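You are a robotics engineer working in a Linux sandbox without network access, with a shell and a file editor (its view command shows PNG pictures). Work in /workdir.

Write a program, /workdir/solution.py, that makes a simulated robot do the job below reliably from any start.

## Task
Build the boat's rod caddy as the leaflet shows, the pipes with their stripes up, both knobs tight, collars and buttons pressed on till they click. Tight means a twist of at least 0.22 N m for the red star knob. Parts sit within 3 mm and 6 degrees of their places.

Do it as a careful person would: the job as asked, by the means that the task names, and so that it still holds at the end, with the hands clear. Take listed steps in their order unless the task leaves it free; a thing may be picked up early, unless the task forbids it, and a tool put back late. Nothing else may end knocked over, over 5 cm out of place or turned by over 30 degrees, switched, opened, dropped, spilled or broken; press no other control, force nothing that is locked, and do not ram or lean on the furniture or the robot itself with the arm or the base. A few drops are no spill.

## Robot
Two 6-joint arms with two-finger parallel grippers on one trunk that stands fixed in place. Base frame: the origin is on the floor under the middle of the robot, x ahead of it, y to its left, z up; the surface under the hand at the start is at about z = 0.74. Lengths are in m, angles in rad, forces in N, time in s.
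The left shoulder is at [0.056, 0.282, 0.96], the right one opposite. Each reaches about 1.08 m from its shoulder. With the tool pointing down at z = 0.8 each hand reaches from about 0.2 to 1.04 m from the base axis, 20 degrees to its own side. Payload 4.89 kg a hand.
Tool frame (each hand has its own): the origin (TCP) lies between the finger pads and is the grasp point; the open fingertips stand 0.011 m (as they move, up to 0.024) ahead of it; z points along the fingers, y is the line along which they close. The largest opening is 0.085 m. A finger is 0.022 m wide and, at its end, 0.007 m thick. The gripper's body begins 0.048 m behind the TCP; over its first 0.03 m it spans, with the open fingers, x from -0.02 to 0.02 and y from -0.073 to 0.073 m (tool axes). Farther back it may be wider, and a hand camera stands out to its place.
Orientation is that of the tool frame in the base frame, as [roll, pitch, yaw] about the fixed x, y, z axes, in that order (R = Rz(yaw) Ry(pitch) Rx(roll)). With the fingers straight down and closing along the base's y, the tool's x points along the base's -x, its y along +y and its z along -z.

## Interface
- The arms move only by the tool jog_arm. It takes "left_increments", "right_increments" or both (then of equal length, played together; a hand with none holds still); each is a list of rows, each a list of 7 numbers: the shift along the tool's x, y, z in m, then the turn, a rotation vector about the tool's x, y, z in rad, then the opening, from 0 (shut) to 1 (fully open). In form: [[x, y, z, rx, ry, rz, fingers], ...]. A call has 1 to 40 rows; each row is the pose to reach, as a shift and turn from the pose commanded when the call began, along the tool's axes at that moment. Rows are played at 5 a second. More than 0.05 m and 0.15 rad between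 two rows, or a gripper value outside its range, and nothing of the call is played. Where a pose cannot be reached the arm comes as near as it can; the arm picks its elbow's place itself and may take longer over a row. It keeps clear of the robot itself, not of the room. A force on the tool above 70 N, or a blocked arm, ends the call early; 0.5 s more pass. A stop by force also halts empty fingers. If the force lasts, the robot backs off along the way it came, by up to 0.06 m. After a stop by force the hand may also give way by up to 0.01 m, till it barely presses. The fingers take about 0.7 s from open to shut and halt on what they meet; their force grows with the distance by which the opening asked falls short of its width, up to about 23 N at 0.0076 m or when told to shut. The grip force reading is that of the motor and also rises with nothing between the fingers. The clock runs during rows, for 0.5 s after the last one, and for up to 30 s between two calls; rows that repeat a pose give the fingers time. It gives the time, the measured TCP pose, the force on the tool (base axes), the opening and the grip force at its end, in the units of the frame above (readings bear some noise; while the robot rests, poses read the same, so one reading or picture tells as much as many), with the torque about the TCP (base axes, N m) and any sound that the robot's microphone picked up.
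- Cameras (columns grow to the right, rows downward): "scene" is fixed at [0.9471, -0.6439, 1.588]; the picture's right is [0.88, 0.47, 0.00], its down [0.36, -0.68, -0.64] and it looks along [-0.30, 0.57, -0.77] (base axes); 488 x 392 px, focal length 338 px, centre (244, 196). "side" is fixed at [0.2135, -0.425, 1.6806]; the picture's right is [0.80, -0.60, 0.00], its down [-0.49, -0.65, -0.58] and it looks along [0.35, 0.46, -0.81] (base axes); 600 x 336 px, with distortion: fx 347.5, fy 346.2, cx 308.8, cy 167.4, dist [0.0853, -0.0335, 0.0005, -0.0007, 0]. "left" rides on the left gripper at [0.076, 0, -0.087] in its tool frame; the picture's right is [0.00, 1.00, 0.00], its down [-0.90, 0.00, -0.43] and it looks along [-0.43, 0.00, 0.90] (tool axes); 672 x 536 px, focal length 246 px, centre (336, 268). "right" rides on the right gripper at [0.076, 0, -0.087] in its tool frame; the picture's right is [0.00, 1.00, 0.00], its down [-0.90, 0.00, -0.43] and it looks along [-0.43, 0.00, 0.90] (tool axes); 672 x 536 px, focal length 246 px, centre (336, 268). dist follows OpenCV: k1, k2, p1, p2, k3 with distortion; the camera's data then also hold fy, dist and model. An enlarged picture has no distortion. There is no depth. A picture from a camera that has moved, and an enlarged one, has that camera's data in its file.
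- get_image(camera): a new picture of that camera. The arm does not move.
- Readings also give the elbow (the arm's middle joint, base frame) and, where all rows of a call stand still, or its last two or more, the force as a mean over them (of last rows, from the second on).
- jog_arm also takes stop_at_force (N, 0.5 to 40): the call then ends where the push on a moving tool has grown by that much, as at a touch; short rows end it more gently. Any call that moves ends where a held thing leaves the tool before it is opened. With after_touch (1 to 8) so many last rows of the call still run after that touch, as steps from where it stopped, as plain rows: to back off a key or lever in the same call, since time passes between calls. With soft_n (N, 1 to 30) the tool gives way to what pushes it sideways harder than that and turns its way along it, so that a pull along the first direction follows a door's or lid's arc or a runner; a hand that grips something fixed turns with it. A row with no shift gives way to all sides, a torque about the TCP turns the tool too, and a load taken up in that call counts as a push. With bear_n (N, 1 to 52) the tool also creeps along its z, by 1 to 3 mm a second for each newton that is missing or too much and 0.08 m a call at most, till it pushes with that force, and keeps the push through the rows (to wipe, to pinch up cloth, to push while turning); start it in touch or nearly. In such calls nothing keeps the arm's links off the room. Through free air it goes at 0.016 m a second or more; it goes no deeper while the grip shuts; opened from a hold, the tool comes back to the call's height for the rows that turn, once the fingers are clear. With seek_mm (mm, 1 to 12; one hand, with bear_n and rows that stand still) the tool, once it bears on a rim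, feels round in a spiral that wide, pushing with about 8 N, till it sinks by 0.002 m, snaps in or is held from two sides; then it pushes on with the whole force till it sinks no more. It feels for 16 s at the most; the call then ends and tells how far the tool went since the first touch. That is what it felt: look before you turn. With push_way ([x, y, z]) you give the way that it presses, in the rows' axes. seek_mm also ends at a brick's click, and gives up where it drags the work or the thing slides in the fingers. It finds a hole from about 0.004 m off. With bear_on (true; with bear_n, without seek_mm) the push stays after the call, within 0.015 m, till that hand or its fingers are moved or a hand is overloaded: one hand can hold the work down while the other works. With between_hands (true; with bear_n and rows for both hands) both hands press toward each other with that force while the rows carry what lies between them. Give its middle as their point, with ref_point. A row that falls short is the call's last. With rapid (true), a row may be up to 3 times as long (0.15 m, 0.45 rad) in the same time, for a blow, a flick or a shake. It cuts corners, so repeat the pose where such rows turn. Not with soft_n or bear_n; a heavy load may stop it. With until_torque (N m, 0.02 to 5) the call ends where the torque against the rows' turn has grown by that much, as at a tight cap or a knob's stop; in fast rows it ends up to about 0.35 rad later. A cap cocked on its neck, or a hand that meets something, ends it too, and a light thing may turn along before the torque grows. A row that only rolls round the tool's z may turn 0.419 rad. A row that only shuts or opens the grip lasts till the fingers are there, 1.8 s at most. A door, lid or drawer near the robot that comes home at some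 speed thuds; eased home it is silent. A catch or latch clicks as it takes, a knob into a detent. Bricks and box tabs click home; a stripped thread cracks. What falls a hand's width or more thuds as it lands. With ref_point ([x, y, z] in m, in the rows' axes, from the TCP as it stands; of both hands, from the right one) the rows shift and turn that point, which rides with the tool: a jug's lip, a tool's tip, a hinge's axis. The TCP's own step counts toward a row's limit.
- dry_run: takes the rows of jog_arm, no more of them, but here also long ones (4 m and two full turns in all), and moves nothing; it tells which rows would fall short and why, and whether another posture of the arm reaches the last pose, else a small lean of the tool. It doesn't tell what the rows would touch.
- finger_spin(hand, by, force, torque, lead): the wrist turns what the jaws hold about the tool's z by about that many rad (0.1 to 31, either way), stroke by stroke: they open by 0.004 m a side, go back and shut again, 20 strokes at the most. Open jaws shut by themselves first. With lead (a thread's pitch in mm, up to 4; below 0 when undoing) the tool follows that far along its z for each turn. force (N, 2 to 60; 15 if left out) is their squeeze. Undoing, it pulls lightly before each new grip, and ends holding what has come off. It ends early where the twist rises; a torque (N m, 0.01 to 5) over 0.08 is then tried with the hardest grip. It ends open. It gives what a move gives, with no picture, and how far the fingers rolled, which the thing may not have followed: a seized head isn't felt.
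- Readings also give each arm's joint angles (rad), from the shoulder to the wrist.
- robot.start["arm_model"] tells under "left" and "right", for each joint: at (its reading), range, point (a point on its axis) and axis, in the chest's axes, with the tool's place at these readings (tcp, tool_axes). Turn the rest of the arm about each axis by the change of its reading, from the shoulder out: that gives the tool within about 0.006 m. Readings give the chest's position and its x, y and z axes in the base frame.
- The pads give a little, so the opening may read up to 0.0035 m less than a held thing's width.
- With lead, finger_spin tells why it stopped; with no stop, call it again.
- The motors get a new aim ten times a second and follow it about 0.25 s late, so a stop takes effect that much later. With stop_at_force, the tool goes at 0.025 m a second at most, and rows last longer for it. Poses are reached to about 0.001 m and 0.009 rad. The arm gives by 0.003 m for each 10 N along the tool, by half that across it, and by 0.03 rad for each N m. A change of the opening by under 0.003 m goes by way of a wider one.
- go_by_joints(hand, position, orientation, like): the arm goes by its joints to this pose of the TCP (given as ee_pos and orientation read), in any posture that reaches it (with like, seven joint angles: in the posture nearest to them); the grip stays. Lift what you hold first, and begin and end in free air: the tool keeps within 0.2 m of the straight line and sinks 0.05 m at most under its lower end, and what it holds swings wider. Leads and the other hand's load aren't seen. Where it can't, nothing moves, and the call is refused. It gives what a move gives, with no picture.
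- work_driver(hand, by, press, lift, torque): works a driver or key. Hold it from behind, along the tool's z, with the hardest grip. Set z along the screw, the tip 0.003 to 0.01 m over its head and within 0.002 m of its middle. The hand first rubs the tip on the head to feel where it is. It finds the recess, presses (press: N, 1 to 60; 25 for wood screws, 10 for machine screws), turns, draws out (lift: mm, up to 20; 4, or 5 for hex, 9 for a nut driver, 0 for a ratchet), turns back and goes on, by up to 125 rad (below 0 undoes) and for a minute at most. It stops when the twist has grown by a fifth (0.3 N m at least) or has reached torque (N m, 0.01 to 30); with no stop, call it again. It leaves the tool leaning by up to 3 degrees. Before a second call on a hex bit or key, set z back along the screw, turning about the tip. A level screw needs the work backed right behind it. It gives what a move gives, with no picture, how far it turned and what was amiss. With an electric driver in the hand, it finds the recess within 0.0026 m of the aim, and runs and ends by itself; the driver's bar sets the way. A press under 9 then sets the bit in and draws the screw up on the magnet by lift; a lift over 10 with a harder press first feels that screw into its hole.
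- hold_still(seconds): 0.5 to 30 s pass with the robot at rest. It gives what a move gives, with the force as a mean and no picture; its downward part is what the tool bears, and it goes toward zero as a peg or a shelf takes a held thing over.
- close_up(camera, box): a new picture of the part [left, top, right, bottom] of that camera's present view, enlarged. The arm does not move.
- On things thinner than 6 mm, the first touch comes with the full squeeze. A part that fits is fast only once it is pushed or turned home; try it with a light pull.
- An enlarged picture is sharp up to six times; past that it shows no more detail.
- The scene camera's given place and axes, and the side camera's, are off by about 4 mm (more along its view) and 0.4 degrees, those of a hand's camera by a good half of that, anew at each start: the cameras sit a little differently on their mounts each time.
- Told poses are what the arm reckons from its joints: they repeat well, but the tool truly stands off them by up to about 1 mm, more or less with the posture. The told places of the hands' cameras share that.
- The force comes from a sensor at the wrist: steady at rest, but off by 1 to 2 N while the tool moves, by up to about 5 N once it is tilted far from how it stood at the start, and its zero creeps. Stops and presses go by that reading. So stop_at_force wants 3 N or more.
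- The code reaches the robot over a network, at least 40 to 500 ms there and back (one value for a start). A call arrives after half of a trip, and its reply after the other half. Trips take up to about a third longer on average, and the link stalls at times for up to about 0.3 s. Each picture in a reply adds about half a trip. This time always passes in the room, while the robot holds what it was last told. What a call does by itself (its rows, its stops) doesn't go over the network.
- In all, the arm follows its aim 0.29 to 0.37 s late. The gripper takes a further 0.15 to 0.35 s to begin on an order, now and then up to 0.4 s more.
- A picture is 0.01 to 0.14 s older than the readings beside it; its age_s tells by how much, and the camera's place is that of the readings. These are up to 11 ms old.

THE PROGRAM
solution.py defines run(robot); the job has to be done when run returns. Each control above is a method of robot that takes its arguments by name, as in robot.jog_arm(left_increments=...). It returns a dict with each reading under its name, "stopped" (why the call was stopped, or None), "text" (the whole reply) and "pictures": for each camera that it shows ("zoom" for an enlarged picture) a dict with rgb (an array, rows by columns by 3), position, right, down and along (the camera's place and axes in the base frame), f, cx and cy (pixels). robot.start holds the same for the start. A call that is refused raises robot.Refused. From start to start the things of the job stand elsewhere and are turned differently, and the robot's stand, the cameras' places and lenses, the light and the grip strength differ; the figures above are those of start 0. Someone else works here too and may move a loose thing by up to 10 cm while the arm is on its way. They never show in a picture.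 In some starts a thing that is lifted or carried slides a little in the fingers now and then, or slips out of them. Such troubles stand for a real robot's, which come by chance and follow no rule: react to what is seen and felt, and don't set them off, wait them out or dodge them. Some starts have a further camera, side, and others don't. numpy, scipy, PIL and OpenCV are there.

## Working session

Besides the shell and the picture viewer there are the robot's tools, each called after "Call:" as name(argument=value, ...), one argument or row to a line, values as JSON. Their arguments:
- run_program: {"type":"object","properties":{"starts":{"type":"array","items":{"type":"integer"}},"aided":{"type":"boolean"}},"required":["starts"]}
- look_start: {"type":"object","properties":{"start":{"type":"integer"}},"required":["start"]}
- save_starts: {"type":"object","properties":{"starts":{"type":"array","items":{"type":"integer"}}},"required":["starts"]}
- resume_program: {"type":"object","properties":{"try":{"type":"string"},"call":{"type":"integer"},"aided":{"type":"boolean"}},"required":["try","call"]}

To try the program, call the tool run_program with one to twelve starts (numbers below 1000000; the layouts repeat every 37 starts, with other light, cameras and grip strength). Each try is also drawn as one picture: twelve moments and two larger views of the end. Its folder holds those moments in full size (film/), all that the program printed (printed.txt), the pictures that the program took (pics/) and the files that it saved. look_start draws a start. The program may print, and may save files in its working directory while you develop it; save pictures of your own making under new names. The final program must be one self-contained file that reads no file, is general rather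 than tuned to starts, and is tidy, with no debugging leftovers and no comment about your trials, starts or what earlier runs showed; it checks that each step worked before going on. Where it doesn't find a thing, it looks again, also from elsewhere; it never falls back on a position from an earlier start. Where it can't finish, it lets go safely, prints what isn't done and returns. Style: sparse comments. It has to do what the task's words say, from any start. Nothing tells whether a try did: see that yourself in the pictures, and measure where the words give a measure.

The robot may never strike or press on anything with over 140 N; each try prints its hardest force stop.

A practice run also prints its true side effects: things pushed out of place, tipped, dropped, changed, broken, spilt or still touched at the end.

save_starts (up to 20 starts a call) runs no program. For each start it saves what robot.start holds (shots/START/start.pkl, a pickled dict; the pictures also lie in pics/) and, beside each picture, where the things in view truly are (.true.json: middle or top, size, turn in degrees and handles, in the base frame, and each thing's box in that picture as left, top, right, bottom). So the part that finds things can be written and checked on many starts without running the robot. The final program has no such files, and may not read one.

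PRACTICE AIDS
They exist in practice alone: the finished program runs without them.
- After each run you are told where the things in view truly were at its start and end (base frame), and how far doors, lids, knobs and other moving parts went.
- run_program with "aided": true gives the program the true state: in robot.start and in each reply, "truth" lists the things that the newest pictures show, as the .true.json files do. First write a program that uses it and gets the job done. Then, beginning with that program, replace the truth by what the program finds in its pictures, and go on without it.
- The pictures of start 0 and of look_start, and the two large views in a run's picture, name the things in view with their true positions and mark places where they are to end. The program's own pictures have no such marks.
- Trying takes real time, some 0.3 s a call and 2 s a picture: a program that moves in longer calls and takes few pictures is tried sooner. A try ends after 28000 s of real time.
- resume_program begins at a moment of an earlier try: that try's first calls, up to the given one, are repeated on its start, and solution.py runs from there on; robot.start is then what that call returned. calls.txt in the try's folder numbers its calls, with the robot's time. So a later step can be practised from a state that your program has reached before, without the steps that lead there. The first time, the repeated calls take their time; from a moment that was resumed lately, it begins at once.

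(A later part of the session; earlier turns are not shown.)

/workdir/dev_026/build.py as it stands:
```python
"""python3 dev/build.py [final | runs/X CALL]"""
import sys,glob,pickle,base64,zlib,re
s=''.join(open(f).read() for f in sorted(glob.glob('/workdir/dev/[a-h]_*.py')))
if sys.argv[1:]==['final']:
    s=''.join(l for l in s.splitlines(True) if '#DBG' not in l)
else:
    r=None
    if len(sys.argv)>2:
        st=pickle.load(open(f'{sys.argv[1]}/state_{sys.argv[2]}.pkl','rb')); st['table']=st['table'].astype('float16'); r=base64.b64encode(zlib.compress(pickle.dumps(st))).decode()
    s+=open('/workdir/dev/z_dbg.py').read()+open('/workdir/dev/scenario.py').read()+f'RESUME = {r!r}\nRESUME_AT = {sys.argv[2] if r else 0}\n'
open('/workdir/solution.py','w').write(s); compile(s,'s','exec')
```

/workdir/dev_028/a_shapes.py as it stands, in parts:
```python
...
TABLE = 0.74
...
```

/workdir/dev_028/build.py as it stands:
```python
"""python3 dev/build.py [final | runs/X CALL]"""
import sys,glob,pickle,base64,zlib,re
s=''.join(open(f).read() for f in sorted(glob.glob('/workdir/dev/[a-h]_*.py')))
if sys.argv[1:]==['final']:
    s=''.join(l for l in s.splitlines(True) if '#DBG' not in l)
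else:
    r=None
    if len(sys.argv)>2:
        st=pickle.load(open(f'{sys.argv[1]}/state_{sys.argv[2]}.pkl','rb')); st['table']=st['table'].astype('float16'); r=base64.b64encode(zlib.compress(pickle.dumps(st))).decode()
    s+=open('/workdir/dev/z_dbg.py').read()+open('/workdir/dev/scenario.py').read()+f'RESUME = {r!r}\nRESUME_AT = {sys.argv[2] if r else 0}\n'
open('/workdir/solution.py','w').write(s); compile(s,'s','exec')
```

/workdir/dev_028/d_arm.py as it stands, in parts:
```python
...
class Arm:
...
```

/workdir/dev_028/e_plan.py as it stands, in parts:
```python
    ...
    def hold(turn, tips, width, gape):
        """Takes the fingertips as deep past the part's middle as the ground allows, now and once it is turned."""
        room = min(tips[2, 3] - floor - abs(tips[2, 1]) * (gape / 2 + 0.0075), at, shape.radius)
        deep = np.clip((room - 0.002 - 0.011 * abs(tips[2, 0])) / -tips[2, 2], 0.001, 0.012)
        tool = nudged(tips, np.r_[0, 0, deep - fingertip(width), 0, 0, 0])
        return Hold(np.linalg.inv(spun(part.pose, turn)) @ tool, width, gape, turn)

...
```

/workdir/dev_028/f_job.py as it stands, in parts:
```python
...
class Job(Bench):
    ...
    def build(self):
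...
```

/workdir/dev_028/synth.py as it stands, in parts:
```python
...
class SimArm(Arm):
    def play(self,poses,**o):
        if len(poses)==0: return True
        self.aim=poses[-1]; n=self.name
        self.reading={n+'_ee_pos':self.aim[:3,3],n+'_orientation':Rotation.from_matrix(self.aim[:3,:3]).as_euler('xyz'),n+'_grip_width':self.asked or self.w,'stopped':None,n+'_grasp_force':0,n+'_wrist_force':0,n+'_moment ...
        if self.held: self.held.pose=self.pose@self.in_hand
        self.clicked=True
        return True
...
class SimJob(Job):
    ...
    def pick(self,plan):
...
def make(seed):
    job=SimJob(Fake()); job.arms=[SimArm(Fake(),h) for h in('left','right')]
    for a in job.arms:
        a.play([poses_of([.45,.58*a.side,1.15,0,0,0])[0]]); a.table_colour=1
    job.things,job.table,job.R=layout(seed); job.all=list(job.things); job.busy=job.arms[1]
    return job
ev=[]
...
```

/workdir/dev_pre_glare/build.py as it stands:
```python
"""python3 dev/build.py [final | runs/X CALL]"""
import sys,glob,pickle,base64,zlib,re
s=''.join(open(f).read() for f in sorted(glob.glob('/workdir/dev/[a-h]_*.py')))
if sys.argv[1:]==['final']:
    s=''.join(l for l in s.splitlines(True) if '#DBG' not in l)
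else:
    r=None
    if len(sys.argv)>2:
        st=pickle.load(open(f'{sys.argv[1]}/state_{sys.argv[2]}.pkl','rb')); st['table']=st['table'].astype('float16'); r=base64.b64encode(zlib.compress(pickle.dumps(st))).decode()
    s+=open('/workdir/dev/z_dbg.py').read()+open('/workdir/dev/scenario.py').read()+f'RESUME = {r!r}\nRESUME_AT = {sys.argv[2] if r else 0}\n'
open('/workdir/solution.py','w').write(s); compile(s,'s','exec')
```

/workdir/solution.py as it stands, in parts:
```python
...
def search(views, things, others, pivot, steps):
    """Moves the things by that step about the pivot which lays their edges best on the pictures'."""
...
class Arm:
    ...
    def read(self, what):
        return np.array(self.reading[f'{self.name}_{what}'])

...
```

View /tmp/ov.png

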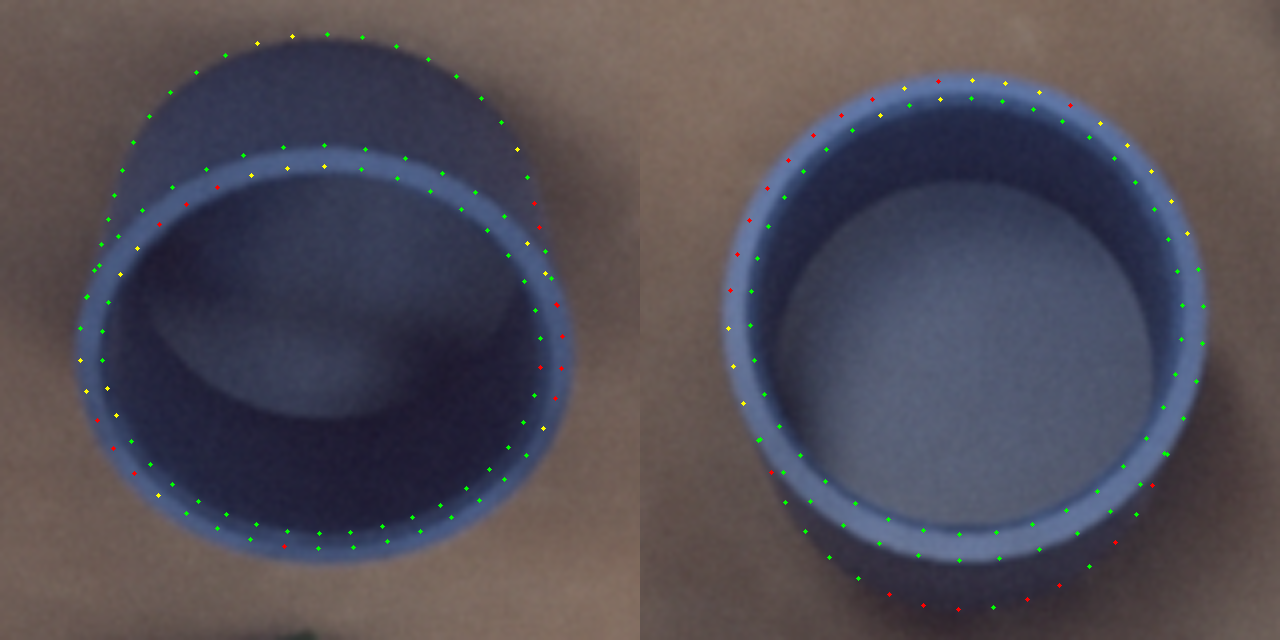

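```bash
cd /workdir && python3 dev/build.py && cat dev/stat.py | head -40
```

```text
"""python3 dev/stat.py RUNPREFIX: one line per start: attempts per part (. = first go), flags"""
import sys,glob,re,os
for d in sorted(glob.glob(f'/workdir/runs/{sys.argv[1]}_*'),key=lambda d:int(d.split('start')[1])):
    L=open(d+'/log.txt').read().split('\n'); out=[]; ev=[]; k=None
    for l in L:
        if ' == ' in l: k=l.split()[2]; n=0
        if 'lowered' in l and k: n+=1
        if 'RESULT' in l:
            bad='False' in l
            if n>1 or bad: out.append(f"{k}{l.split()[0]}x{n}"+('!'+l.split('RESULT')[1].replace('alse','').replace('rue','').replace(' ','') if bad else ''))
            k=None
        if 'TROUBLE' in l or 'relocate' in l or ' found ' in l: ev.append(re.sub(r'\s+',' ',l.replace('TROUBLE ',''))[:75]); k=None
    T=open(d+'/trace.txt').read(); F=[max(abs(float(x)) for x in m.split(',')) for m in re.findall(r'F\[([^\]]*)\]',T)]
    print(os.path.basename(d),'fits',sum('RESULT' in l for l in L),'snaps',T.count('snap'),'thud',T.count('thud'),'maxF',max(F),' '.join(out)); [print('     ',e) for e in ev]
    p=open(d+'/printed.txt').read().strip()
    if 'Not' in p or 'Error' in p: print('     PRINTED',p[-400:])
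```

Call:
run_program(
  starts=[29,28],
)

```text
start 29: the program ran to its end; ended at 1294 s after 522 calls; force stops 0; side effects: none; picture: runs/030_start29/film.png
truly, at the start (base frame, m): blue butt cup middle [0.714, -0.2, 0.754], turned -148.0 degrees; white rod pipe middle [0.687, 0.433, 0.822], turned -137.0 degrees; blue butt cup middle [0.59, -0.152, 0.754], turned 132.0 degrees; white rod pipe middle [0.895, 0.508, 0.822], turned -47.0 degrees; blue butt cup middle [0.669, -0.292, 0.754], turned 128.0 degrees; white rod pipe middle [0.91, 0.237, 0.822], turned -60.0 degrees; black post middle [0.908, 0.12, 0.782], turned -83.0 degrees; black post middle [0.588, -0.021, 0.782], turned 0.0 degrees; holed yoke board middle [0.832, 0.224, 0.746], turned -89.0 degrees; green pliers sheath middle [0.747, -0.287, 0.78], turned 37.0 degrees; orange lure cup middle [0.79, -0.193, 0.776], turned -1.0 degrees; flared collar middle [0.594, 0.525, 0.753], turned -85.0 degrees; yellow leash button middle [0.597, 0.143, 0.749], turned 45.0 degrees; flared collar middle [0.765, 0.573, 0.753], turned -139.0 degrees; yellow leash button middle [0.559, 0.257, 0.749], turned -6.0 degrees; flared collar middle [0.598, 0.336, 0.753], turned 144.0 degrees
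truly, at the end (base frame, m): blue butt cup middle [0.72, 0.267, 0.764], turned -87.0 degrees; white rod pipe middle [0.72, 0.267, 0.837], turned -107.0 degrees; blue butt cup middle [0.72, 0.117, 0.764], turned -154.0 degrees; white rod pipe middle [0.719, 0.117, 0.837], turned 28.0 degrees; blue butt cup middle [0.72, 0.191, 0.764], turned -156.0 degrees; white rod pipe middle [0.72, 0.191, 0.837], turned -60.0 degrees; black post middle [0.72, 0.342, 0.804], turned -39.0 degrees; black post middle [0.719, -0.058, 0.804], turned 16.0 degrees; holed yoke board middle [0.72, 0.142, 0.853], turned -90.0 degrees; green pliers sheath middle [0.72, 0.062, 0.833], turned 90.0 degrees; orange lure cup middle [0.72, 0.006, 0.835], turned 74.0 degrees; flared collar middle [0.719, 0.117, 0.917], turned 140.0 degrees; yellow leash button middle [0.677, 0.079, 0.772], turned 61.0 degrees; flared collar middle [0.72, 0.267, 0.917], turned -108.0 degrees; yellow leash button middle [0.677, 0.154, 0.771], turned -6.0 degrees; flared collar middle [0.72, 0.191, 0.917], turned 54.0 degrees

start 28: the program ran to its end; ended at 694 s after 283 calls; force stops 0; side effects: caddy button1 on the floor; picture: runs/030_start28/film.png
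truly, at the start (base frame, m): blue butt cup middle [0.578, -0.291, 0.754], turned 76.0 degrees; white rod pipe middle [0.598, 0.051, 0.822], turned -167.0 degrees; blue butt cup middle [0.595, -0.169, 0.754], turned -68.0 degrees; white rod pipe middle [0.769, 0.352, 0.822], turned -103.0 degrees; blue butt cup middle [0.825, -0.403, 0.754], turned -40.0 degrees; white rod pipe middle [0.709, 0.496, 0.822], turned 72.0 degrees; black post middle [0.568, -0.359, 0.782], turned 20.0 degrees; black post middle [0.691, -0.251, 0.782], turned -38.0 degrees; holed yoke board middle [0.841, 0.026, 0.746], turned -90.0 degrees; green pliers sheath middle [0.592, -0.078, 0.78], turned -80.0 degrees; orange lure cup middle [0.946, -0.192, 0.776], turned 94.0 degrees; flared collar middle [0.691, 0.407, 0.753], turned -21.0 degrees; yellow leash button middle [0.952, 0.237, 0.749], turned 79.0 degrees; flared collar middle [0.889, 0.399, 0.753], turned -169.0 degrees; yellow leash button middle [0.568, 0.138, 0.749], turned 150.0 degrees; flared collar middle [0.595, 0.37, 0.753], turned 117.0 degrees
truly, at the end (base frame, m): blue butt cup middle [0.578, -0.291, 0.754], turned 76.0 degrees; white rod pipe middle [0.598, 0.051, 0.822], turned -167.0 degrees; blue butt cup middle [0.595, -0.169, 0.754], turned -68.0 degrees; white rod pipe middle [0.769, 0.352, 0.822], turned -103.0 degrees; blue butt cup middle [0.825, -0.403, 0.754], turned -40.0 degrees; white rod pipe middle [0.709, 0.496, 0.822], turned 72.0 degrees; black post middle [0.568, -0.359, 0.782], turned 20.0 degrees; black post middle [0.691, -0.251, 0.782], turned -38.0 degrees; holed yoke board middle [0.841, 0.026, 0.746], turned -90.0 degrees; green pliers sheath middle [0.592, -0.078, 0.78], turned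 -80.0 degrees; orange lure cup middle [0.946, -0.192, 0.776], turned 94.0 degrees; flared collar middle [0.691, 0.407, 0.753], turned -21.0 degrees; yellow leash button middle [0.677, 0.129, 0.771], turned 94.0 degrees; flared collar middle [0.889, 0.399, 0.753], turned -169.0 degrees; yellow leash button middle [0.082, 0.295, 0.009], turned 92.0 degrees; flared collar middle [0.595, 0.37, 0.753], turned 117.0 degrees
Stopped: no button is to be seen
Traceback (most recent call last):
  File "solution.py", line 1739, in run
    job.build()
    ~~~~~~~~~^^
  File "solution.py", line 1695, in build
    self.advance()
    ~~~~~~~~~~~~^^
  File "solution.py", line 1674, in advance
    part, slot, plan = self.choose(self.open_slots())
                       ~~~~~~~~~~~^^^^^^^^^^^^^^^^^^^
  File "solution.py", line 1318, in choose
    raise Trouble(f'no {slots[0].kind} is to be seen')
<run_path>.Trouble: no button is to be seen
Not done: button at +12.5 mm, cup at +125 mm, cup at +50 mm, cup at -25 mm, post at +200 mm, post at -200 mm, yoke at +0 mm, knob at +200 mm, knob at -200 mm, sheath at -80 mm, lure at -135 mm, pipe at +125 mm, pipe at +50 mm, pipe at -25 mm, collar at +125 mm, collar at +50 mm, collar at -25 mm
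```

```bash
cd /workdir; python3 dev/stat.py 030; echo; head -40 runs/030_start28/log.txt | cut -c1-200; echo; grep -n -i "slip\|left the\|thud\|leaves" runs/030_start2[89]/trace.txt | cut -c1-330; grep -i "mount" runs/030_start29/log.txt | cut -c1-250
```

```text
030_start28 fits 2 snaps 2 thud 4 maxF 18.6 
      #54 the button left the fingers
      #102 no button is to be seen
      #131 no button is to be seen
      #160 no button is to be seen
      #189 no button is to be seen
      #218 no button is to be seen
      #247 no button is to be seen
      #276 no button is to be seen
     PRINTED oose
    raise Trouble(f'no {slots[0].kind} is to be seen')
<run_path>.Trouble: no button is to be seen
Not done: button at +12.5 mm, cup at +125 mm, cup at +50 mm, cup at -25 mm, post at +200 mm, post at -200 mm, yoke at +0 mm, knob at +200 mm, knob at -200 mm, sheath at -80 mm, lure at -135 mm, pipe at +125 mm, pipe at +50 mm, pipe at -25 mm, collar at +125 mm, collar at +50 mm, collar at -25 mm
030_start29 fits 19 snaps 6 thud 0 maxF 21.5 
      #129 other way up cup
      #129 relocate cup -1.0 -0.0 [ 0.67 -0.29] [ 0.64 -0.31] right 2.6057
      #133 other way up cup
      #137 other way up cup
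      #137 relocate cup -1.0 -0.0 [ 0.67 -0.29] [ 0.64 -0.31] right 2.6054
      #141 other way up cup
      #145 other way up cup
      #145 relocate cup -1.0 -0.0 [ 0.67 -0.29] [ 0.64 -0.31] right 2.6057
      #149 other way up cup
      #153 other way up cup
      #153 relocate cup -1.0 -0.0 [ 0.67 -0.29] [ 0.64 -0.31] right 2.6058
      #157 other way up cup
      #161 other way up cup
      #161 relocate cup -1.0 -0.0 [ 0.67 -0.29] [ 0.64 -0.31] right 2.6061
      #165 other way up cup
      #246 the knob left the fingers

#7    best_of 1 [('base', np.float64(0.92), [0.717, 0.039, 0.74], np.float64(1.0))] next []
#7    best_of 1 [('yoke', np.float64(0.88), [0.84, 0.024, 0.74], np.float64(1.0))] next []
#26    best_of 1 [('base', np.float64(1.0), [0.719, 0.043, 0.74], np.float64(1.0))] next []
#26    best_of 1 [('yoke', np.float64(1.0), [0.841, 0.027, 0.74], np.float64(1.0))] next []
#26    best_of 1 [('base', np.float64(1.0), [0.719, 0.043, 0.74], np.float64(1.0))] next []
#26    best_of 1 [('yoke', np.float64(1.0), [0.841, 0.027, 0.74], np.float64(1.0))] next []
#26 mounts [ 1.93  1.38  3.67 -0.05  0.02  3.43] [-0.07  0.59  2.28  6.85 -1.27 -1.46]
#26    best_of 1 [('leaflet', np.float64(0.87), [1.075, 0.073, 0.74], np.float64(0.5))] next []
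#26    best_of 3 [('pipe', np.float64(0.97), [0.768, 0.353, 0.74], np.float64(1.0)), ('pipe', np.float64(0.97), [0.708, 0.497, 0.74], np.float64(1.0)), ('pipe', np.float64(0.96), [0.597, 0.052, 0.74],
#26    best_of 1 [('sheath', np.float64(0.9), [0.592, -0.077, 0.74], np.float64(1.0))] next []
#26    best_of 1 [('lure', np.float64(0.95), [0.945, -0.191, 0.74], np.float64(1.0))] next []
#26    best_of 3 [('cup', np.float64(1.15), [0.595, -0.168, 0.74], np.float64(1.0)), ('cup', np.float64(1.06), [0.578, -0.29, 0.74], np.float64(1.0)), ('cup', np.float64(0.85), [0.822, -0.399, 0.74], 
#26    best_of 16 [('collar', np.float64(1.01), [0.888, 0.4, 0.74], np.float64(1.0)), ('collar', np.float64(0.89), [0.595, 0.371, 0.74], np.float64(1.0)), ('collar', np.float64(0.83), [0.691, 0.407, 0
#26    best_of 2 [('post', np.float64(0.98), [0.568, -0.358, 0.74], np.float64(1.0)), ('post', np.float64(0.98), [0.691, -0.25, 0.74], np.float64(1.0))] next []
#26    best_of 9 [('knob', np.float64(0.84), [0.639, -0.38, 0.74], np.float64(1.0)), ('knob', np.float64(0.76), [0.939, -0.009, 0.74], np.float64(1.0))] next [0.22 0.21]
#26    best_of 3 [('button', np.float64(0.9), [0.952, 0.238, 0.74], np.float64(1.0)), ('button', np.float64(0.81), [0.568, 0.139, 0.74], np.float64(1.0)), ('button', np.float64(0.79), [0.577, 0.239, 0
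#26 lacking {}
#26 checkpoint t 59.4
#26 == button -62.5 right cost 1.26 [ 0.58  0.24  0.77  0.52 -0.    0.  ] [ 0.26 -0.    0.  ]
#30    support button 1.0 [22.5 -7.5 -1. ]
#30    above q=0.91 d=[0.09 0.46 0.   0.   0.   0.  ]
#33    gripped 0.0196 24.5 [-0.16 -0.13  0.14  0.59 -7.    0.01]
#37    caddy q=1.0 d=[ 0.06 -0.18 -0.16  0.    0.    0.71]
#37       stage 0.8431
#37    held q=0.84 d=[ 0.22  1.1  -0.52 -0.   -0.   -0.  ]
#40    settled [ 0.48  0.16 -0.66  1.59  3.   -0.96]
#41    lowered 2.3 [-1.5 -0.6  6.8] [-0.02  0.06  0.03] False True
#44    caddy q=1.0 d=[ 0.18  0.2  -0.14  0.    0.   -0.28]
#44    seated q=0.95 d=[ 0.48  0.34 -0.15]
#44    RESULT True True
#44 checkpoint t 126.3
#44 == button 12.5 left cost 1.50 [ 0.57  0.14  0.77 -0.52  0.14  0.  ] [2.36 0.14 0.  ]
#49    support button 1.0 [27.5 -0.5 -1. ]
#49    above q=0.97 d=[-0.02  0.34  0.    0.    0.    0.  ]
#52    gripped 0.02 24.3 [ 0.62 -0.14  0.15 -1.59  0.63 -0.01]
#54 TROUBLE the button left the fingers
#63    caddy q=0.97 d=[-0.49  0.05  0.23  0.    0.   -0.78]
#63 gone cup [ 0.83 -0.4   0.74]
#63    best_of 14 [('cup', np.float64(0.73), [0.82, -0.393, 0.739], np.float64(-0.1))] next [0.61 0.61]
#63    best_of 6 [] next [0.12 0.11]

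runs/030_start28/trace.txt:54:54 t160.4 jog_arm l  n33 [-164.63  -19.19 -148.86   -0.4     0.     -2.85    0.  ] -> [594.8 117.9 965.7] F[0.0, 0.2, -0.1] M[-0.03, -0.02, -0.02] w0.0 g20.4 heard: thud, thud, thud, thud stopped in row 17 (left hand): the held thing left the tool; the commanded pose is now the measured one
runs/030_start29/trace.txt:246:246 t659.8 jog_arm r  n23 [-124.28  168.81 -150.27    0.      0.     -0.68    0.  ] -> [ 613.6 -187.4  819.6] F[0.3, -0.2, 0.4] M[0.05, 0.04, 0.0] w0.0 g21.2 stopped in row 9 (right hand): the held thing left the tool; the commanded pose is now the measured one
#26 mounts [-0.93  1.09 -0.25  3.46  0.11  0.83] [-1.52 -2.45  6.28  3.77  1.21  1.73]
```

```bash
cd /workdir && sed -n '/^class Arm/,/^class Bench/p' solution.py | grep -v "#DBG" | head -330
```

```text
class Arm:
    def __init__(self, robot, name):
        self.robot, self.name, self.reading = robot, name, robot.start
        self.side = 1 if name == 'left' else -1
        self.hub = np.array([0.06, 0.42 * self.side, 0.96])
        self.aim, self.asked, self.mount = self.pose, WIDEST, np.zeros(6)
        self.held = self.lost = self.in_hand = self.width = self.gape = self.origin = self.table_colour = None
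        self.clicked = False

    def read(self, what):
        return np.array(self.reading[f'{self.name}_{what}'])

    @property
    def pose(self):
        return frame(self.read('ee_pos'), Rotation.from_euler('xyz', self.read('orientation')).as_matrix())

    @property
    def opening(self):
        return float(self.read('grip_width'))

    @property
    def roll(self):
        return posture(self.hub, self.aim[None])[1][0]

    def hear(self, reply):
        self.clicked |= any(line.startswith('heard') and 'snap' in line for line in reply['text'].split('\n'))
        return reply

    def look(self, box):
        picture = self.hear(self.robot.close_up(camera=self.name, box=list(box)))['pictures']['zoom']
        view = View(picture, self.pose, self.opening, self.mount)
        if self.table_colour is not None:
            view.name_colours(self.table_colour)
        return view

    def play(self, poses, **options):
        """Runs through the poses, five a second. Returns whether the tool got to the last."""
        for first in range(0, len(poses), 40):
            rows, turn = [], np.zeros(3)
            for pose in poses[first:first + 40]:
                step = step_between(self.aim, pose)
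                if np.linalg.norm(step[3:] - turn) > np.pi:
                    step[3:] *= 1 - 2 * np.pi / np.linalg.norm(step[3:])
                turn = step[3:]
                rows.append([*step.tolist(), float(self.asked / WIDEST)])
            try:
                self.reading = self.hear(self.robot.jog_arm(**{f'{self.name}_increments': rows}, **options))
            except self.robot.Refused as refusal:
                raise Trouble(f'a move was refused: {refusal}') from refusal
            arrived = not self.reading['stopped'] and np.linalg.norm((self.pose - pose)[:3, 3]) < 0.012
            self.aim = pose if arrived else self.pose
            if self.held:
                self.held.pose = self.pose @ self.in_hand
                if self.opening < self.width - 0.005:
                    self.lost, self.held = self.held, None
                    raise Trouble(f'the {self.lost.kind} left the fingers')
            if not arrived:
                return False
        return True

    def line(self, goal, stride=0.03):
        """Poses from the present aim straight to the goal."""
        move, turn = (goal - self.aim)[:3, 3], step_between(self.aim, goal)[3:]
        rows = int(max(np.linalg.norm(move) / stride, np.linalg.norm(turn) / 0.14)) + 1
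        return [shifted(nudged(self.aim, np.r_[0, 0, 0, turn * share]), move * share)
                for share in np.arange(1, rows + 1) / rows]

    def settle(self, goal, within=0.4 * MM, tries=3):
        """Brings the measured pose to the goal, in free air."""
        for _ in range(tries):
            self.aim = self.pose
            self.play(self.line(goal) + [goal])
            error = step_between(self.pose, goal)
            if np.linalg.norm(error[:3]) < within and np.linalg.norm(error[3:]) < 10 * within:
                break

    def creep(self, goal, force=6):
        """Goes slowly to the goal. Returns whether it got there without meeting anything."""
        return self.play(self.line(goal, 0.005) + [goal], stop_at_force=force)

    def turn(self, by, step=0.41, **options):
        rows = int(abs(by) / step) + 1
        return self.play([spun(self.aim, by * row / rows) for row in range(1, rows + 1)], **options)

    def fingers(self, opening):
        self.asked = min(opening, WIDEST)
        self.play([self.aim] * 2)

    def room(self, poses, things, opening, load=NO_LOAD):
        """The reach to spare and the clearances at each pose."""
        spare, _, links = posture(self.hub, poses)
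        balls = np.vstack([hand_balls(opening), load])
        placed = np.tile(balls, (len(poses), 1, 1))
        placed[..., :3] = np.einsum('pij,nj->pni', poses[:, :3, :3], balls[:, :3]) + poses[:, None, :3, 3]
        gaps = np.full((len(poses), len(things) + 1), -1.0)
        if (spare > 0).any():
            gaps[spare > 0] = clearance(np.concatenate([placed, links], 1)[spare > 0], things)
        return spare, gaps

    def towards(self, spot):
        """The spot, or the place on the way to it that is still in easy reach."""
        out = spot - self.hub[:2]
        return self.hub[:2] + out * min(1, 0.8 / np.linalg.norm(out))

    def within_limits(self, stance):
        """The stance itself, or the nearest that is within the arm's limits."""
        inward, turn = np.r_[0.03 * (self.hub - stance[:3])[:2], 0, 0, 0, 0], np.array([0, 0, 0, 0.3, 0, 0])
        near = [stance + size * step for size in np.linspace(0, 1, 11) for step in (inward, turn, -turn)]
        return near[np.argmax(posture(self.hub, poses_of(near))[0] > 0)]

    def ceiling(self, stance):
        """How far the tool can rise from the stance."""
        stance, rises = self.within_limits(stance), np.arange(0, 0.5, 0.005)
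        spare = posture(self.hub, poses_of([raised(stance, rise) for rise in rises]))[0]
        return rises[max(np.argmax(np.r_[spare, -1] < 0) - 1, 0)]

    def is_free(self, way, things, opening, load, margin):
        poses = poses_of(legs(way, 0.012, eased=False))
        return posture(self.hub, poses)[0].min() > 0 and self.room(poses, things, opening, load)[1].min() > margin

    def route(self, start, goal, things, opening, load, floor=0.0, margins=MARGINS):
        """Waypoints to the goal: straight up, across with room to spare, straight down."""
        goal = np.array(goal, float)
        rolls = posture(self.hub, poses_of([start, goal]))[1]
        turn = rolls[0] - rolls[1]
        goal[3] = start[3] + turn + wrap(goal[3] - start[3] - turn)
        ends = [(self.within_limits(end), self.ceiling(end)) for end in (start, goal)]
        levels = np.arange(max(min(start[2], goal[2]), floor), 1.26, 0.015)
        dice = np.random.default_rng(0)

        def over(level):
            return [raised(end, np.clip(level - end[2], 0, most)) for end, most in ends]

        def detour(size):
            level = dice.choice(levels)
            a, b = over(level)
            middle = [a + (b - a) * share for share in np.sort(dice.uniform(-0.2, 1.2, 2).clip(0, 1))]
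            for point in middle:
                point[:2] += size * (dice.normal(0, 0.1, 2) + dice.uniform(0, 0.3) * (self.hub - point[:3])[:2])
                point[2] = level
            return [a, *middle, b]

        for margin in margins:
            for way in itertools.chain(map(over, levels), map(detour, np.linspace(0.2, 1, 150))):
                if self.is_free(way, things, opening, load, margin):
                    return [start, *way, goal]
        return None

    def kept_low(self, way, things, load):
        """The way, with as much of its first stretch across as is free brought down near the table."""
        start, first, second = way[:3]
        options = itertools.product(np.arange(start[2] + 0.02, first[2] - 0.03, 0.02), np.arange(0.3, 0.95, 0.1))
        for level, share in sorted(options, key=lambda option: (option[0] - first[2]) * option[1]):
            climb = first + (second - first) * share
            low = [raised(point, level - point[2]) for point in (first, climb)] + [climb]
            if self.is_free(low, things, self.opening, load, MARGINS[0]):
                return [start, *low, *way[2:]]
        return way

    def travel(self, goal, things, floor=0.0, low=False):
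        load = carried(self.held, self.in_hand) if self.held else NO_LOAD
        things, opening = [thing for thing in things if thing is not self.held], max(self.asked, self.opening)
        way = self.route(stance_of(self.pose), goal, things, opening, load, floor, MARGINS + (0.001,))
        if way is None:
            raise Trouble(f'the {self.name} arm finds no free way')
        if low:
            way = self.kept_low(way, things, load)
        self.aim = self.pose
        wary = min(way[-2][2], ABOVE_ALL) > way[-1][2] + 0.005
        if wary:
            way[-1] = raised(way[-1], min(way[-2][2], ABOVE_ALL) - way[-1][2])
        poses = list(poses_of(legs(way, 0.026 if self.held else 0.045)))
        if not self.play(poses + poses[-1:]) or wary and not self.creep(poses_of(goal)[0]):
            raise Trouble(f'the {self.name} arm was stopped on its way')


# ---------------------------------------------------------------- planning grips

# In mm: the width that the jaws read; the least height of the fingertips; from where to where the pads bear;
# where along its axis a fallen part is taken.
Grip = namedtuple('Grip', 'width tips low high fallen')
GRIPS = {'button': Grip(19.6, 6, 11, 18, [11.5]), 'cup': Grip(49.2, 14.5, 15, 28, [14]),
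         'post': Grip(23.6, 52, 52, 85, [48, 20, 72]), 'yoke': Grip(37.2, 1.5, 2, 12, []),
         'knob': Grip(36, 3.5, 4, 15, [9]), 'sheath': Grip(32, 67.5, 68, 80, [71, 45, 14]),
         'lure': Grip(52, 62.5, 63, 73, [26, 66]), 'pipe': Grip(42, 114, 114, 155, [90, 50, 130]),
         'collar': Grip(53.6, 7, 22, 27, [17])}
LEANS = np.radians([0, 8, -8, 16, -16, 24, -24, 32, -32, 40, -40, 48, -48, -56, -63])
BANKS = (0, 0.25, -0.25, 0.45, -0.45)
PAD = np.array(list(itertools.product(np.linspace(-11, 11, 12), np.linspace(-37, 0, 19)))) * MM
ALL_ROUND = np.arange(24) * np.pi / 12
HOVER = 0.014

# A hold is a tool pose in the part's frame, with the jaws' width and their opening before they shut;
# `turn` is the one about its axis that the part is taken to have.
Hold = namedtuple('Hold', 'tool width gape turn')
Place = namedtuple('Place', 'poses drop lean')
Plan = namedtuple('Plan', 'cost arm part hold goal')


def like_turns(kind):
    """The turns about its axis that leave a part as it is."""
    return {'yoke': [0], 'sheath': [0, np.pi], 'knob': np.arange(5) * 0.4 * np.pi}.get(kind, ALL_ROUND)


def nearest_turn(kind, wanted, pose):
    """The turn about its axis that leaves a part as it is and brings it nearest to a pose."""
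    turn, turns = heading(wanted) - heading(pose), like_turns(kind)
    return turn if turns is ALL_ROUND else min(turns, key=lambda like: abs(wrap(like - turn)))


def holds(part):
    """The ways to grip a part that stands."""
    grip, kind = GRIPS[part.kind], part.kind
    sides = [(0, grip.width)] + {'yoke': [(np.pi, grip.width)], 'knob': [(np.pi, grip.width)],
                                 'sheath': [(np.pi / 2, 46)]}.get(kind, [])
    centre = apply(part.pose, np.array([0, WEB if kind == 'yoke' else 0, (grip.low + grip.high) / 2]) * MM)
    tips, low, high = part.pose[2, 3] + np.array([grip.tips, grip.low, grip.high]) * MM
    for (side, width), lean in itertools.product(sides, LEANS[abs(LEANS) < (0.45 if kind == 'yoke' else 1)]):
        across, along = PAD[:, 0], PAD[:, 1] + fingertip(width * MM)
        out = along * np.sin(lean) - across * np.cos(lean)
        up = -across * np.sin(lean) - along * np.cos(lean)
        z = tips - up.min()
        ahead = out[(z + up >= low) & (z + up <= high)].mean()
        for turn in like_turns(kind):
            pose = spun(part.pose, turn)
            yaw = heading(pose) + side
            tool = poses_of([*(centre[:2] - ahead * np.array([np.cos(yaw), np.sin(yaw)])), z, yaw, lean, 0])[0]
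            yield Hold(np.linalg.inv(pose) @ tool, width * MM, (58 if kind == 'yoke' else width + 13) * MM, turn)


def fallen_holds(part, at):
    """The ways to grip a fallen part. From a slant, a quarter turn of the hand brings it nearer to standing."""
    shape, floor = part.shape, footing(part)[2, 3]
    solid = next(solid for solid in shape.solids if solid[:, 2].max() >= at)

    def hold(turn, tips, width, gape):
        """Takes the fingertips as deep past the part's middle as the ground allows, now and once it is turned."""
        room = min(tips[2, 3] - floor - abs(tips[2, 1]) * (gape / 2 + 0.0075), at, shape.radius)
        deep = np.clip((room - 0.002 - 0.011 * abs(tips[2, 0])) / -tips[2, 2], 0.001, 0.012)
        tool = nudged(tips, np.r_[0, 0, deep - fingertip(width), 0, 0, 0])
        return Hold(np.linalg.inv(spun(part.pose, turn)) @ tool, width, gape, turn)

    for turn in BANKS if lies(part) else like_turns(part.kind):
        level = part.pose if lies(part) else spun(part.pose, turn)
        yaw = np.arctan2(level[1, 2], level[0, 2]) if lies(part) else heading(level)
        across = np.array([-np.sin(yaw), np.cos(yaw), 0]) @ level[:3, :3]
        width = np.ptp(solid @ across)
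        gape = np.ptp(apply(upright(0, 0, 0, -turn * lies(part)), shape.points) @ across) + 0.013
        for side, lean in itertools.product((0, np.pi), LEANS):
            tips = poses_of([*apply(level, UP * at), yaw + side, lean, 0])[0]
            yield hold(turn, spun(part.pose, turn) @ np.linalg.inv(level) @ tips, width, gape)
            if lies(part) and turn == 0 and shape.height < 0.04:
                tips = poses_of([*apply(level, UP * shape.height / 2), yaw + side + np.pi / 2, lean, 0])[0]
                yield hold(turn, tips, shape.height, shape.height + 0.017)


def awkwardness(arm, tools, rise, things, opening):
    """The cost of working at each tool pose and straight above it; infinite where that can't be done."""
    lifted, top = tools.copy(), tools.copy()
    lifted[:, 2, 3] += 4 * MM
    top[:, 2, 3] += rise
    spare, gaps = arm.room(lifted, things, opening)
    spare = np.minimum(spare, posture(arm.hub, top)[0])
    crowding = ((0.006 / np.maximum(gaps, MM)) ** 2 - (0.006 / ROOMY) ** 2)[:, :-1].sum(1)
    cost = 2 * (1 + tools[:, 2, 2]) + crowding + 0.5 * (0.01 / (abs(spare) + 0.01)) ** 2
    cost += 0.03 * abs(posture(arm.hub, tools)[1])
    return np.where((spare > 0.001) & (gaps.min(1) > 0.003), cost, np.inf)


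def makeshifts(part, hold):
    """A hold with the jaws less open and set off to either side, for where room is short."""
    pose = spun(part.pose, hold.turn)
    tool = pose @ hold.tool
    for offset in (0, 0.007, -0.007):
        aside = shifted(tool, offset * np.cross(tool[:3, 1], UP))
        yield hold._replace(tool=np.linalg.inv(pose) @ aside, gape=hold.gape - 0.004)


def pickups(arm, part, things, any_way=False):
    """For each different hold on a part, the best turn of it and its cost."""
    if stands(part):
        ways = [(0, hold) for hold in holds(part)]
    else:
        ways = [(k, hold) for k, at in enumerate(GRIPS[part.kind].fallen) for hold in fallen_holds(part, at * MM)]
    if any_way and part.kind != 'yoke':
        ways += [(extra + 3, other) for extra, hold in ways for other in makeshifts(part, hold)]
    things, best = [thing for thing in things if thing is not part or part.kind != 'yoke'], {}
    for gape in {round(hold.gape, 3) for _, hold in ways}:
        extras, some = zip(*[(extra, hold) for extra, hold in ways if round(hold.gape, 3) == gape])
        tools = np.array([spun(part.pose, hold.turn) @ hold.tool for hold in some])
        for cost, hold in zip(awkwardness(arm, tools, 0.06, things, gape) + extras, some):
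            key = tuple(hold.tool.round(3).ravel())
            if cost < best.get(key, [np.inf])[0]:
                best[key] = cost, hold
    return sorted(best.values(), key=lambda pick: pick[0])


def plans(arm, part, picks, place, things):
    """Plans by which an arm takes a part to a place."""
    things, found = [thing for thing in things if thing is not part], []
    for cost, hold in picks:
        if len(found) > 12 and cost > min(plan.cost for plan in found):
            break
        tools = np.array(place.poses) @ hold.tool
        if -tools[0, 2, 2] > np.cos(place.lean) - 1e-3:
            costs = awkwardness(arm, tools, place.drop + HOVER, things, hold.width + 0.009)
            costs += 3 * (1 + tools[:, 2, 2])
            if costs.min() < np.inf:
                found.append(Plan(cost + costs.min(), arm, part, hold, place.poses[np.argmin(costs)]))
    return found


def has_way(plan, place, things):
    """Whether the part can be carried as planned."""
    start = stance_of(spun(plan.part.pose, plan.hold.turn) @ plan.hold.tool)
    goal = raised(stance_of(plan.goal @ plan.hold.tool), place.drop + HOVER)
    others = [thing for thing in things if thing is not plan.part]
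    load = carried(plan.part, np.linalg.inv(plan.hold.tool))
    return plan.arm.route(start, goal, others, plan.hold.width, load) is not None


# ---------------------------------------------------------------- the job

# In the base's frame, in mm: where the foot of each part ends, and the height at which it meets its seat.
Slot = namedtuple('Slot', 'kind x y z entry')
STEPS = [[Slot('button', x, y, BASE_TOP, PIN_TOP) for x, y in PINS],
         [Slot('cup', 0, y, BASE_TOP - 12, BASE_TOP) for y in SOCKETS],
         [Slot('post', 0, y, BASE_TOP, STUD_TOP) for y in STUDS],
         [Slot('yoke', 0, 0, YOKE_SEAT, STUD_TOP)],
         [Slot('knob', 0, y, YOKE_TOP, STUD_TOP) for y in STUDS],
```

```bash
cd /workdir && python3 - <<'E'
import glob,re,os
rows=[]
for d in sorted(glob.glob('runs/0*_start*')):
    if not (os.path.exists(d+'/log.txt') and os.path.exists(d+'/trace.txt')) or int(d.split('/')[1][:3])<14: continue
    T={}
    for l in open(d+'/trace.txt'):
        m=re.match(r'(\d+) ',l)
        if m: T[int(m[1])]=l
    P=open(d+'/printed.txt').read() if os.path.exists(d+'/printed.txt') else ''
    for l in open(d+'/log.txt'):
        m=re.match(r'#(\d+) TROUBLE the (\w+) left the fingers',l)
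        if m and int(m[1]) in T:
            t=T[int(m[1])]; p=re.search(r'-> \[([^\]]*)\]',t); r=re.search(r'row (\d+)',t); n=re.search(r' n(\d+)',t)
            if 'held thing left' not in t: continue
            xyz=[float(x) for x in p[1].split()]
            rows.append((m[2],round(xyz[2]-740),round(xyz[0]),f"{r[1] if r else '?'}/{n[1]}",t.count('thud'),d.split('/')[1].replace('_start',':'),'FAIL '+re.findall(r'Stopped: (.*)',P)[0][:34] if 'Stopped' in P else ''))
for r in sorted(rows): print(*r)
print(len(rows))
E
grep -n "kept_low\|low=" dev/*.py | grep -v final_; grep -n "    def go" -A14 solution.py; grep -n "^def legs" -A16 solution.py; sed -n 1,200p dev/synth.py | head -90
```

```text
button 89 672 16/16 0 019:13 
button 194 727 29/29 1 020:55 FAIL the right arm finds no free way
button 226 595 17/33 4 030:28 FAIL no button is to be seen
collar 175 838 17/30 0 021:41 
collar 178 737 9/22 0 019:11 
collar 197 734 11/28 0 021:14 
collar 252 726 18/23 1 019:14 FAIL the collar can not be reached
collar 254 766 20/28 1 021:48 
cup 182 860 11/34 0 028:122 
knob 80 614 9/23 0 030:29 
knob 140 730 10/21 0 028:122 
knob 190 794 17/18 1 021:48 
knob 220 678 18/24 1 020:42 FAIL the right arm finds no free way
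lure 144 762 14/30 0 021:44 
lure 208 918 12/40 0 018:0 FAIL scenario over
pipe 248 639 14/28 0 026:79 
pipe 282 687 9/25 0 026:81 
pipe 300 687 10/34 0 026:81 
pipe 328 707 19/35 3 025:75 FAIL no collar is to be seen
pipe 376 837 26/40 1 026:86 
post 167 804 12/25 0 019:11 
post 173 741 11/25 1 020:42 FAIL the right arm finds no free way
sheath 228 818 15/29 0 021:48 
yoke 77 842 9/24 0 026:112 
yoke 100 798 10/19 0 028:123 
yoke 105 832 12/24 0 026:112 
yoke 159 836 8/15 0 026:86 
yoke 185 824 11/15 0 020:56 
yoke 189 721 19/19 0 026:86 
29
dev/d_arm.py:239:    def kept_low(self, way, things, load):
dev/d_arm.py:250:    def travel(self, goal, things, floor=0.0, low=False):
dev/d_arm.py:257:            way = self.kept_low(way, things, load)
dev/f_job.py:65:        arm.travel(stance, self.things, floor, low=bool(arm.held) and not self.lacking())
1169:    def go(self, arm, stance, floor=0.97):
1170-        self.use(arm)
1171-        arm.travel(stance, self.things, floor, low=bool(arm.held) and not self.lacking())
1172-
1173-    def overview(self, arm, x=0.7):
1174-        arm.asked, views = WIDEST, []
1175-        for y in sorted(SURVEY_Y[arm.name], key=lambda y: abs(y - arm.pose[1, 3])):
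1176-            self.go(arm, [x, y, 1.17, 0, 0.1, 0], 1.1)
1177-            views.append(arm.look(FAR_BOX))
1178-        if arm.table_colour is None:
1179-            points = layers(AREA[65:160:3, 80:300:3].reshape(-1, 2), [TABLE])
1180-            arm.table_colour = np.median(np.vstack(
1181-                [view.sample(view.rgb, view.project(points[view.sees(points, [])])) for view in views]), 0)
1182-            for view in views:
1183-                view.name_colours(arm.table_colour)
773:def legs(waypoints, stride, eased=True):
774-    """Stances along the waypoints, no more than a stride and a row's turn apart."""
775-    stances = [waypoints[0]]
776-    for a, b in zip(waypoints, waypoints[1:]):
777-        yaw, lean, bank = abs(b - a)[3:]
778-        rows = max(np.linalg.norm((b - a)[:3]) / stride, np.hypot(yaw + bank, lean) / 0.14)
779-        if rows > 1e-3:
780-            steps = np.ones(int(rows) + 1)
781-            if eased and rows > 0.5:
782-                steps = np.r_[0.5, steps[:int(np.ceil(rows)) - 1], 0.5]
783-            stances += [a + (b - a) * share for share in np.cumsum(steps) / steps.sum()]
784-    return np.array(stances)
785-
786-
787-class Arm:
788-    def __init__(self, robot, name):
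789-        self.robot, self.name, self.reading = robot, name, robot.start
"""python3 dev/synth.py FROM TO STEP: planner on synthetic layouts"""
import sys; A=[int(x) for x in sys.argv[1:]]; sys.argv=sys.argv[:1]
exec(open('/workdir/dev/nt.py').read())
import time
from scipy.spatial import cKDTree
LAY=pickle.load(open('/workdir/dev/layouts.pkl','rb'))
def gap_ok(t,things,table,g=(.019,.014,.023)):
    o=around(t.points(),0,0.004); i=((t.pose[:2,3]-AREA[0,0])/PITCH).round().astype(int)
    if (i<0).any() or (i>=table.shape).any() or table[tuple(i)]<.03 or np.linalg.norm(t.pose[:2,3])>1.14: return False
    for u in things:
        if u is t: continue
        q=ConvexHull(u.points()[:,:2]).equations
        if (o@q[:,:2].T+q[:,2]).max(1).min()<(g[2] if u.kind=='leaflet' else g[1] if u.kind in('base','yoke') else g[0]): return False
    return True
def layout(seed):
    if seed<0: return [Thing(*t) for t in LAY[-seed-1][0]],LAY[-seed-1][1],np.random.default_rng(-seed)
    R=np.random.default_rng(seed); T,table=LAY[seed%20]; T=[Thing(*t) for t in T if t[0] in('base','yoke','leaflet')]
    d=np.array([R.choice([.72,.77,.82]),R.choice([.04,.09,.14,.19,.24])])-T[0].pose[:2,3]; k=(d/PITCH).round().astype(int)
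    table=np.roll(table,k,(0,1))
    for t in T: t.pose=shifted(t.pose,[*(k*PITCH),0])
    b=T[0].pose[:2,3]
    for kind,n in COUNTS.items():
        for _ in range(n*(kind not in('base','yoke','leaflet'))):
            while True:
                side=1 if kind in('pipe','collar','button') else -1
                y=R.uniform(-.5,.5) if kind=='knob' or R.random()<.15 else side*R.uniform(-.1,.5)
                t=Thing(kind,upright(b[0]+R.uniform(-.17,.25),b[1]+y,TABLE,R.uniform(0,6.28)))
                if gap_ok(t,T,table): T.append(t); break
    return T,table,R
class SimArm(Arm):
    def play(self,poses,**o):
        if len(poses)==0: return True
        self.aim=poses[-1]; n=self.name
        self.reading={n+'_ee_pos':self.aim[:3,3],n+'_orientation':Rotation.from_matrix(self.aim[:3,:3]).as_euler('xyz'),n+'_grip_width':self.asked or self.w,'stopped':None,n+'_grasp_force':0,n+'_wrist_force':0,n+'_moment':0}
        if self.held: self.held.pose=self.pose@self.in_hand
        self.clicked=True
        return True
    def look(self,box): return None
pinpoint=lambda *a:1; rests_otherwise=lambda *a:None; refine=lambda *a:1
class SimJob(Job):
    def survey(self): pass
    def wary_look(self,*a): return None
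    def see_held(self,*a): pass
    def locate_caddy(self,*a): return True
    def is_seated(self,*a): return True
    def screw(self,*a): return True
    def look_again(self,v):
        self.overview(self.busy,.72); self.things=list(self.all)
    def pick(self,plan):
        plan.arm.w=plan.hold.width
        if self.R.random()<.08 and plan.part.kind!='yoke':
            old=plan.part.pose
            for _ in range(30):
                a=self.R.uniform(0,6.28); plan.part.pose=shifted(old,self.R.uniform(.04,.1)*np.array([np.cos(a),np.sin(a),0]))
                if gap_ok(plan.part,self.things,self.table,(.012,.012,.02)) and plan.part.pose[0,3]<1.08: return False
            plan.part.pose=old
        return super().pick(plan)
def make(seed):
    job=SimJob(Fake()); job.arms=[SimArm(Fake(),h) for h in('left','right')]
    for a in job.arms:
        a.play([poses_of([.45,.58*a.side,1.15,0,0,0])[0]]); a.table_colour=1
    job.things,job.table,job.R=layout(seed); job.all=list(job.things); job.busy=job.arms[1]
    return job
ev=[]
def say(*a):
    if a[0] in('TROUBLE','relocate'): ev.append(a[1] if a[0]=='relocate' else '!'+str(a[1]))
scenario=checkpoint=lambda j:0
for seed in range(*A) if len(A)==3 else A:
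    job=make(seed); ev.clear(); t0=time.time(); res='ok'
    try: job.build(); job.park(job.busy)
    except Trouble as t:
        k=job.open_slots()[0].kind; job.things=job.all; res=f'FAIL {t} base {job.the("base").pose[:2,3]} '+str([p.pose[:2,3].round(3).tolist() for p in job.loose(k)])
    if res=='ok' and job.open_slots(): res='FAIL loops'
    if res!='ok' or any(e[0]=='!' for e in ev) or len(ev)>4 or seed<0: print(seed,res,list(dict.fromkeys(e for e in ev if e[0]=='!')),[e for e in ev if e[0]!='!'],'%.0fs'%(time.time()-t0),flush=True)
print('done',A)
```

```bash
cd /workdir && nproc && cat dev/nt.py | head -20 && cat > dev/carry.py <<'E'
"""python3 dev/carry.py FROM TO: carry heights of the planner on the stored layouts"""
import sys; B=[int(x) for x in sys.argv[1:]]; sys.argv=sys.argv[:1]+['0','0','1']
exec(open('/workdir/dev/synth.py').read().split("for seed in range(*A)")[0])
import json
REC=[]
_travel=Arm.travel
def travel(self,goal,things,floor=0.0,low=False):
    got=[]; play=self.play
    self.play=lambda poses,**o:(got.extend(poses),play(poses,**o))[1]
    try: _travel(self,goal,things,floor,low)
    finally: del self.play
    if self.held: REC.append((self.held.kind,[round((p@self.in_hand)[2,3]-TABLE,3) for p in got],[round(p[0,3],3) for p in got],round(float(-got[-1][2,2]),3)))
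Arm.travel=travel
SimJob.pick=lambda self,plan:(setattr(plan.arm,'w',plan.hold.width),Job.pick(self,plan))[1]
for seed in range(*B):
    job=make(-seed-1); REC.clear(); ev.clear(); t0=time.time(); res='ok'
    try: job.build()
    except Trouble as t: res=str(t)
    print(json.dumps(dict(seed=seed,res=res,ev=ev,t=time.time()-t0,rec=REC)),flush=True)
E
cat > dev/carry_sum.py <<'E'
import sys,json,glob,numpy as np,collections
R=[json.loads(l) for f in glob.glob(sys.argv[1]+'*') for l in open(f) if l.startswith('{')]
print(len(R),'layouts',[(r['seed'],r['res']) for r in R if r['res']!='ok'],'events',sum(len(r['ev']) for r in R),'time %.0f'%np.mean([r['t'] for r in R]))
K=collections.defaultdict(list)
for r in R:
    for k,h,x,c in r['rec']: K[k].append((len(h),np.mean(h),max(h),sum(a>0.1 for a in h),np.degrees(np.arccos(min(c,1)))))
for k,v in K.items():
    v=np.array(v); print(f'{k:7s} n{len(v):3d} rows {v[:,0].mean():4.1f} mean h {1e3*v[:,1].mean():4.0f} top {1e3*v[:,2].mean():4.0f} p90 {1e3*np.percentile(v[:,2],90):4.0f} rows>10cm {v[:,3].mean():4.1f} lean {v[:,4].mean():4.1f}')
print('rows>10cm per layout',sum(np.array(v)[:,3].sum() for v in K.values())/len(R))
E
for i in 0 1 2 3; do OMP_NUM_THREADS=1 OPENBLAS_NUM_THREADS=1 python3 dev/carry.py $((i*5)) $((i*5+5)) > /tmp/c0_$i 2>/tmp/ce_$i & done; wait; tail -3 /tmp/ce_0; python3 dev/carry_sum.py /tmp/c0_
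```

```text
2
exec(open('/workdir/dev/dv.py').read())
import json
from PIL import Image
def notes(run): return pickle.load(open(f'/workdir/runs/{run}/notes.pkl','rb'))
def pics(run):
    c=sorted(glob.glob(f'/workdir/runs/{run}/pics/*zoom*.png'),key=lambda f:int(os.path.basename(f).split('_')[0]))
    calls=[int(l.split()[0]) for l in open(f'/workdir/runs/{run}/calls.txt') if 'close_up' in l]
    return dict(zip(calls[-len(c):],c))
def nview(run,e,table=None):
    rgb=np.array(Image.open(pics(run)[e['n']]).convert('RGB')); c=e['cam']
    v=View(dict(rgb=rgb,position=c[:3,3],right=c[:3,0],down=c[:3,1],along=c[:3,2],f=e['f'],cx=e['centre'][0]+.5,cy=e['centre'][1]+.5),e['tool'],e['opening']); v.raw=rgb
    if table is not None: v.name_colours(table)
    return v,[Thing(*t) for t in e['things']]
def raw(run,n,gam=0.7): return (255*(np.array(Image.open(pics(run)[n]).convert('RGB'))/255.)**gam).astype(np.uint8)
def save(ims,name,cols=3):
    h=max(i.shape[0] for i in ims); w=max(i.shape[1] for i in ims); rows=-(-len(ims)//cols)
    o=np.zeros((rows*h,min(cols,len(ims))*w,3),np.uint8)
    for k,i in enumerate(ims): o[k//cols*h:k//cols*h+i.shape[0],k%cols*w:k%cols*w+i.shape[1]]=i
    Image.fromarray(o).save(f'/workdir/{name}')
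import re
20 layouts [] events 5 time 50
button  n 60 rows 29.1 mean h   74 top   98 p90  165 rows>10cm 10.2 lean  4.7
cup     n 61 rows 47.5 mean h   96 top  133 p90  173 rows>10cm 24.4 lean  6.1
post    n 41 rows 28.1 mean h  103 top  163 p90  163 rows>10cm 14.1 lean 24.1
yoke    n 20 rows 24.8 mean h  120 top  167 p90  193 rows>10cm 15.9 lean  2.4
knob    n 43 rows 29.4 mean h  126 top  164 p90  163 rows>10cm 21.3 lean  0.9
sheath  n 20 rows 28.5 mean h  113 top  161 p90  163 rows>10cm 17.8 lean  8.9
lure    n 20 rows 26.7 mean h  109 top  163 p90  163 rows>10cm 15.7 lean  8.9
pipe    n 60 rows 31.0 mean h  132 top  187 p90  208 rows>10cm 21.2 lean 23.9
collar  n 60 rows 31.1 mean h  156 top  217 p90  223 rows>10cm 23.1 lean 23.9
rows>10cm per layout 362.1
```

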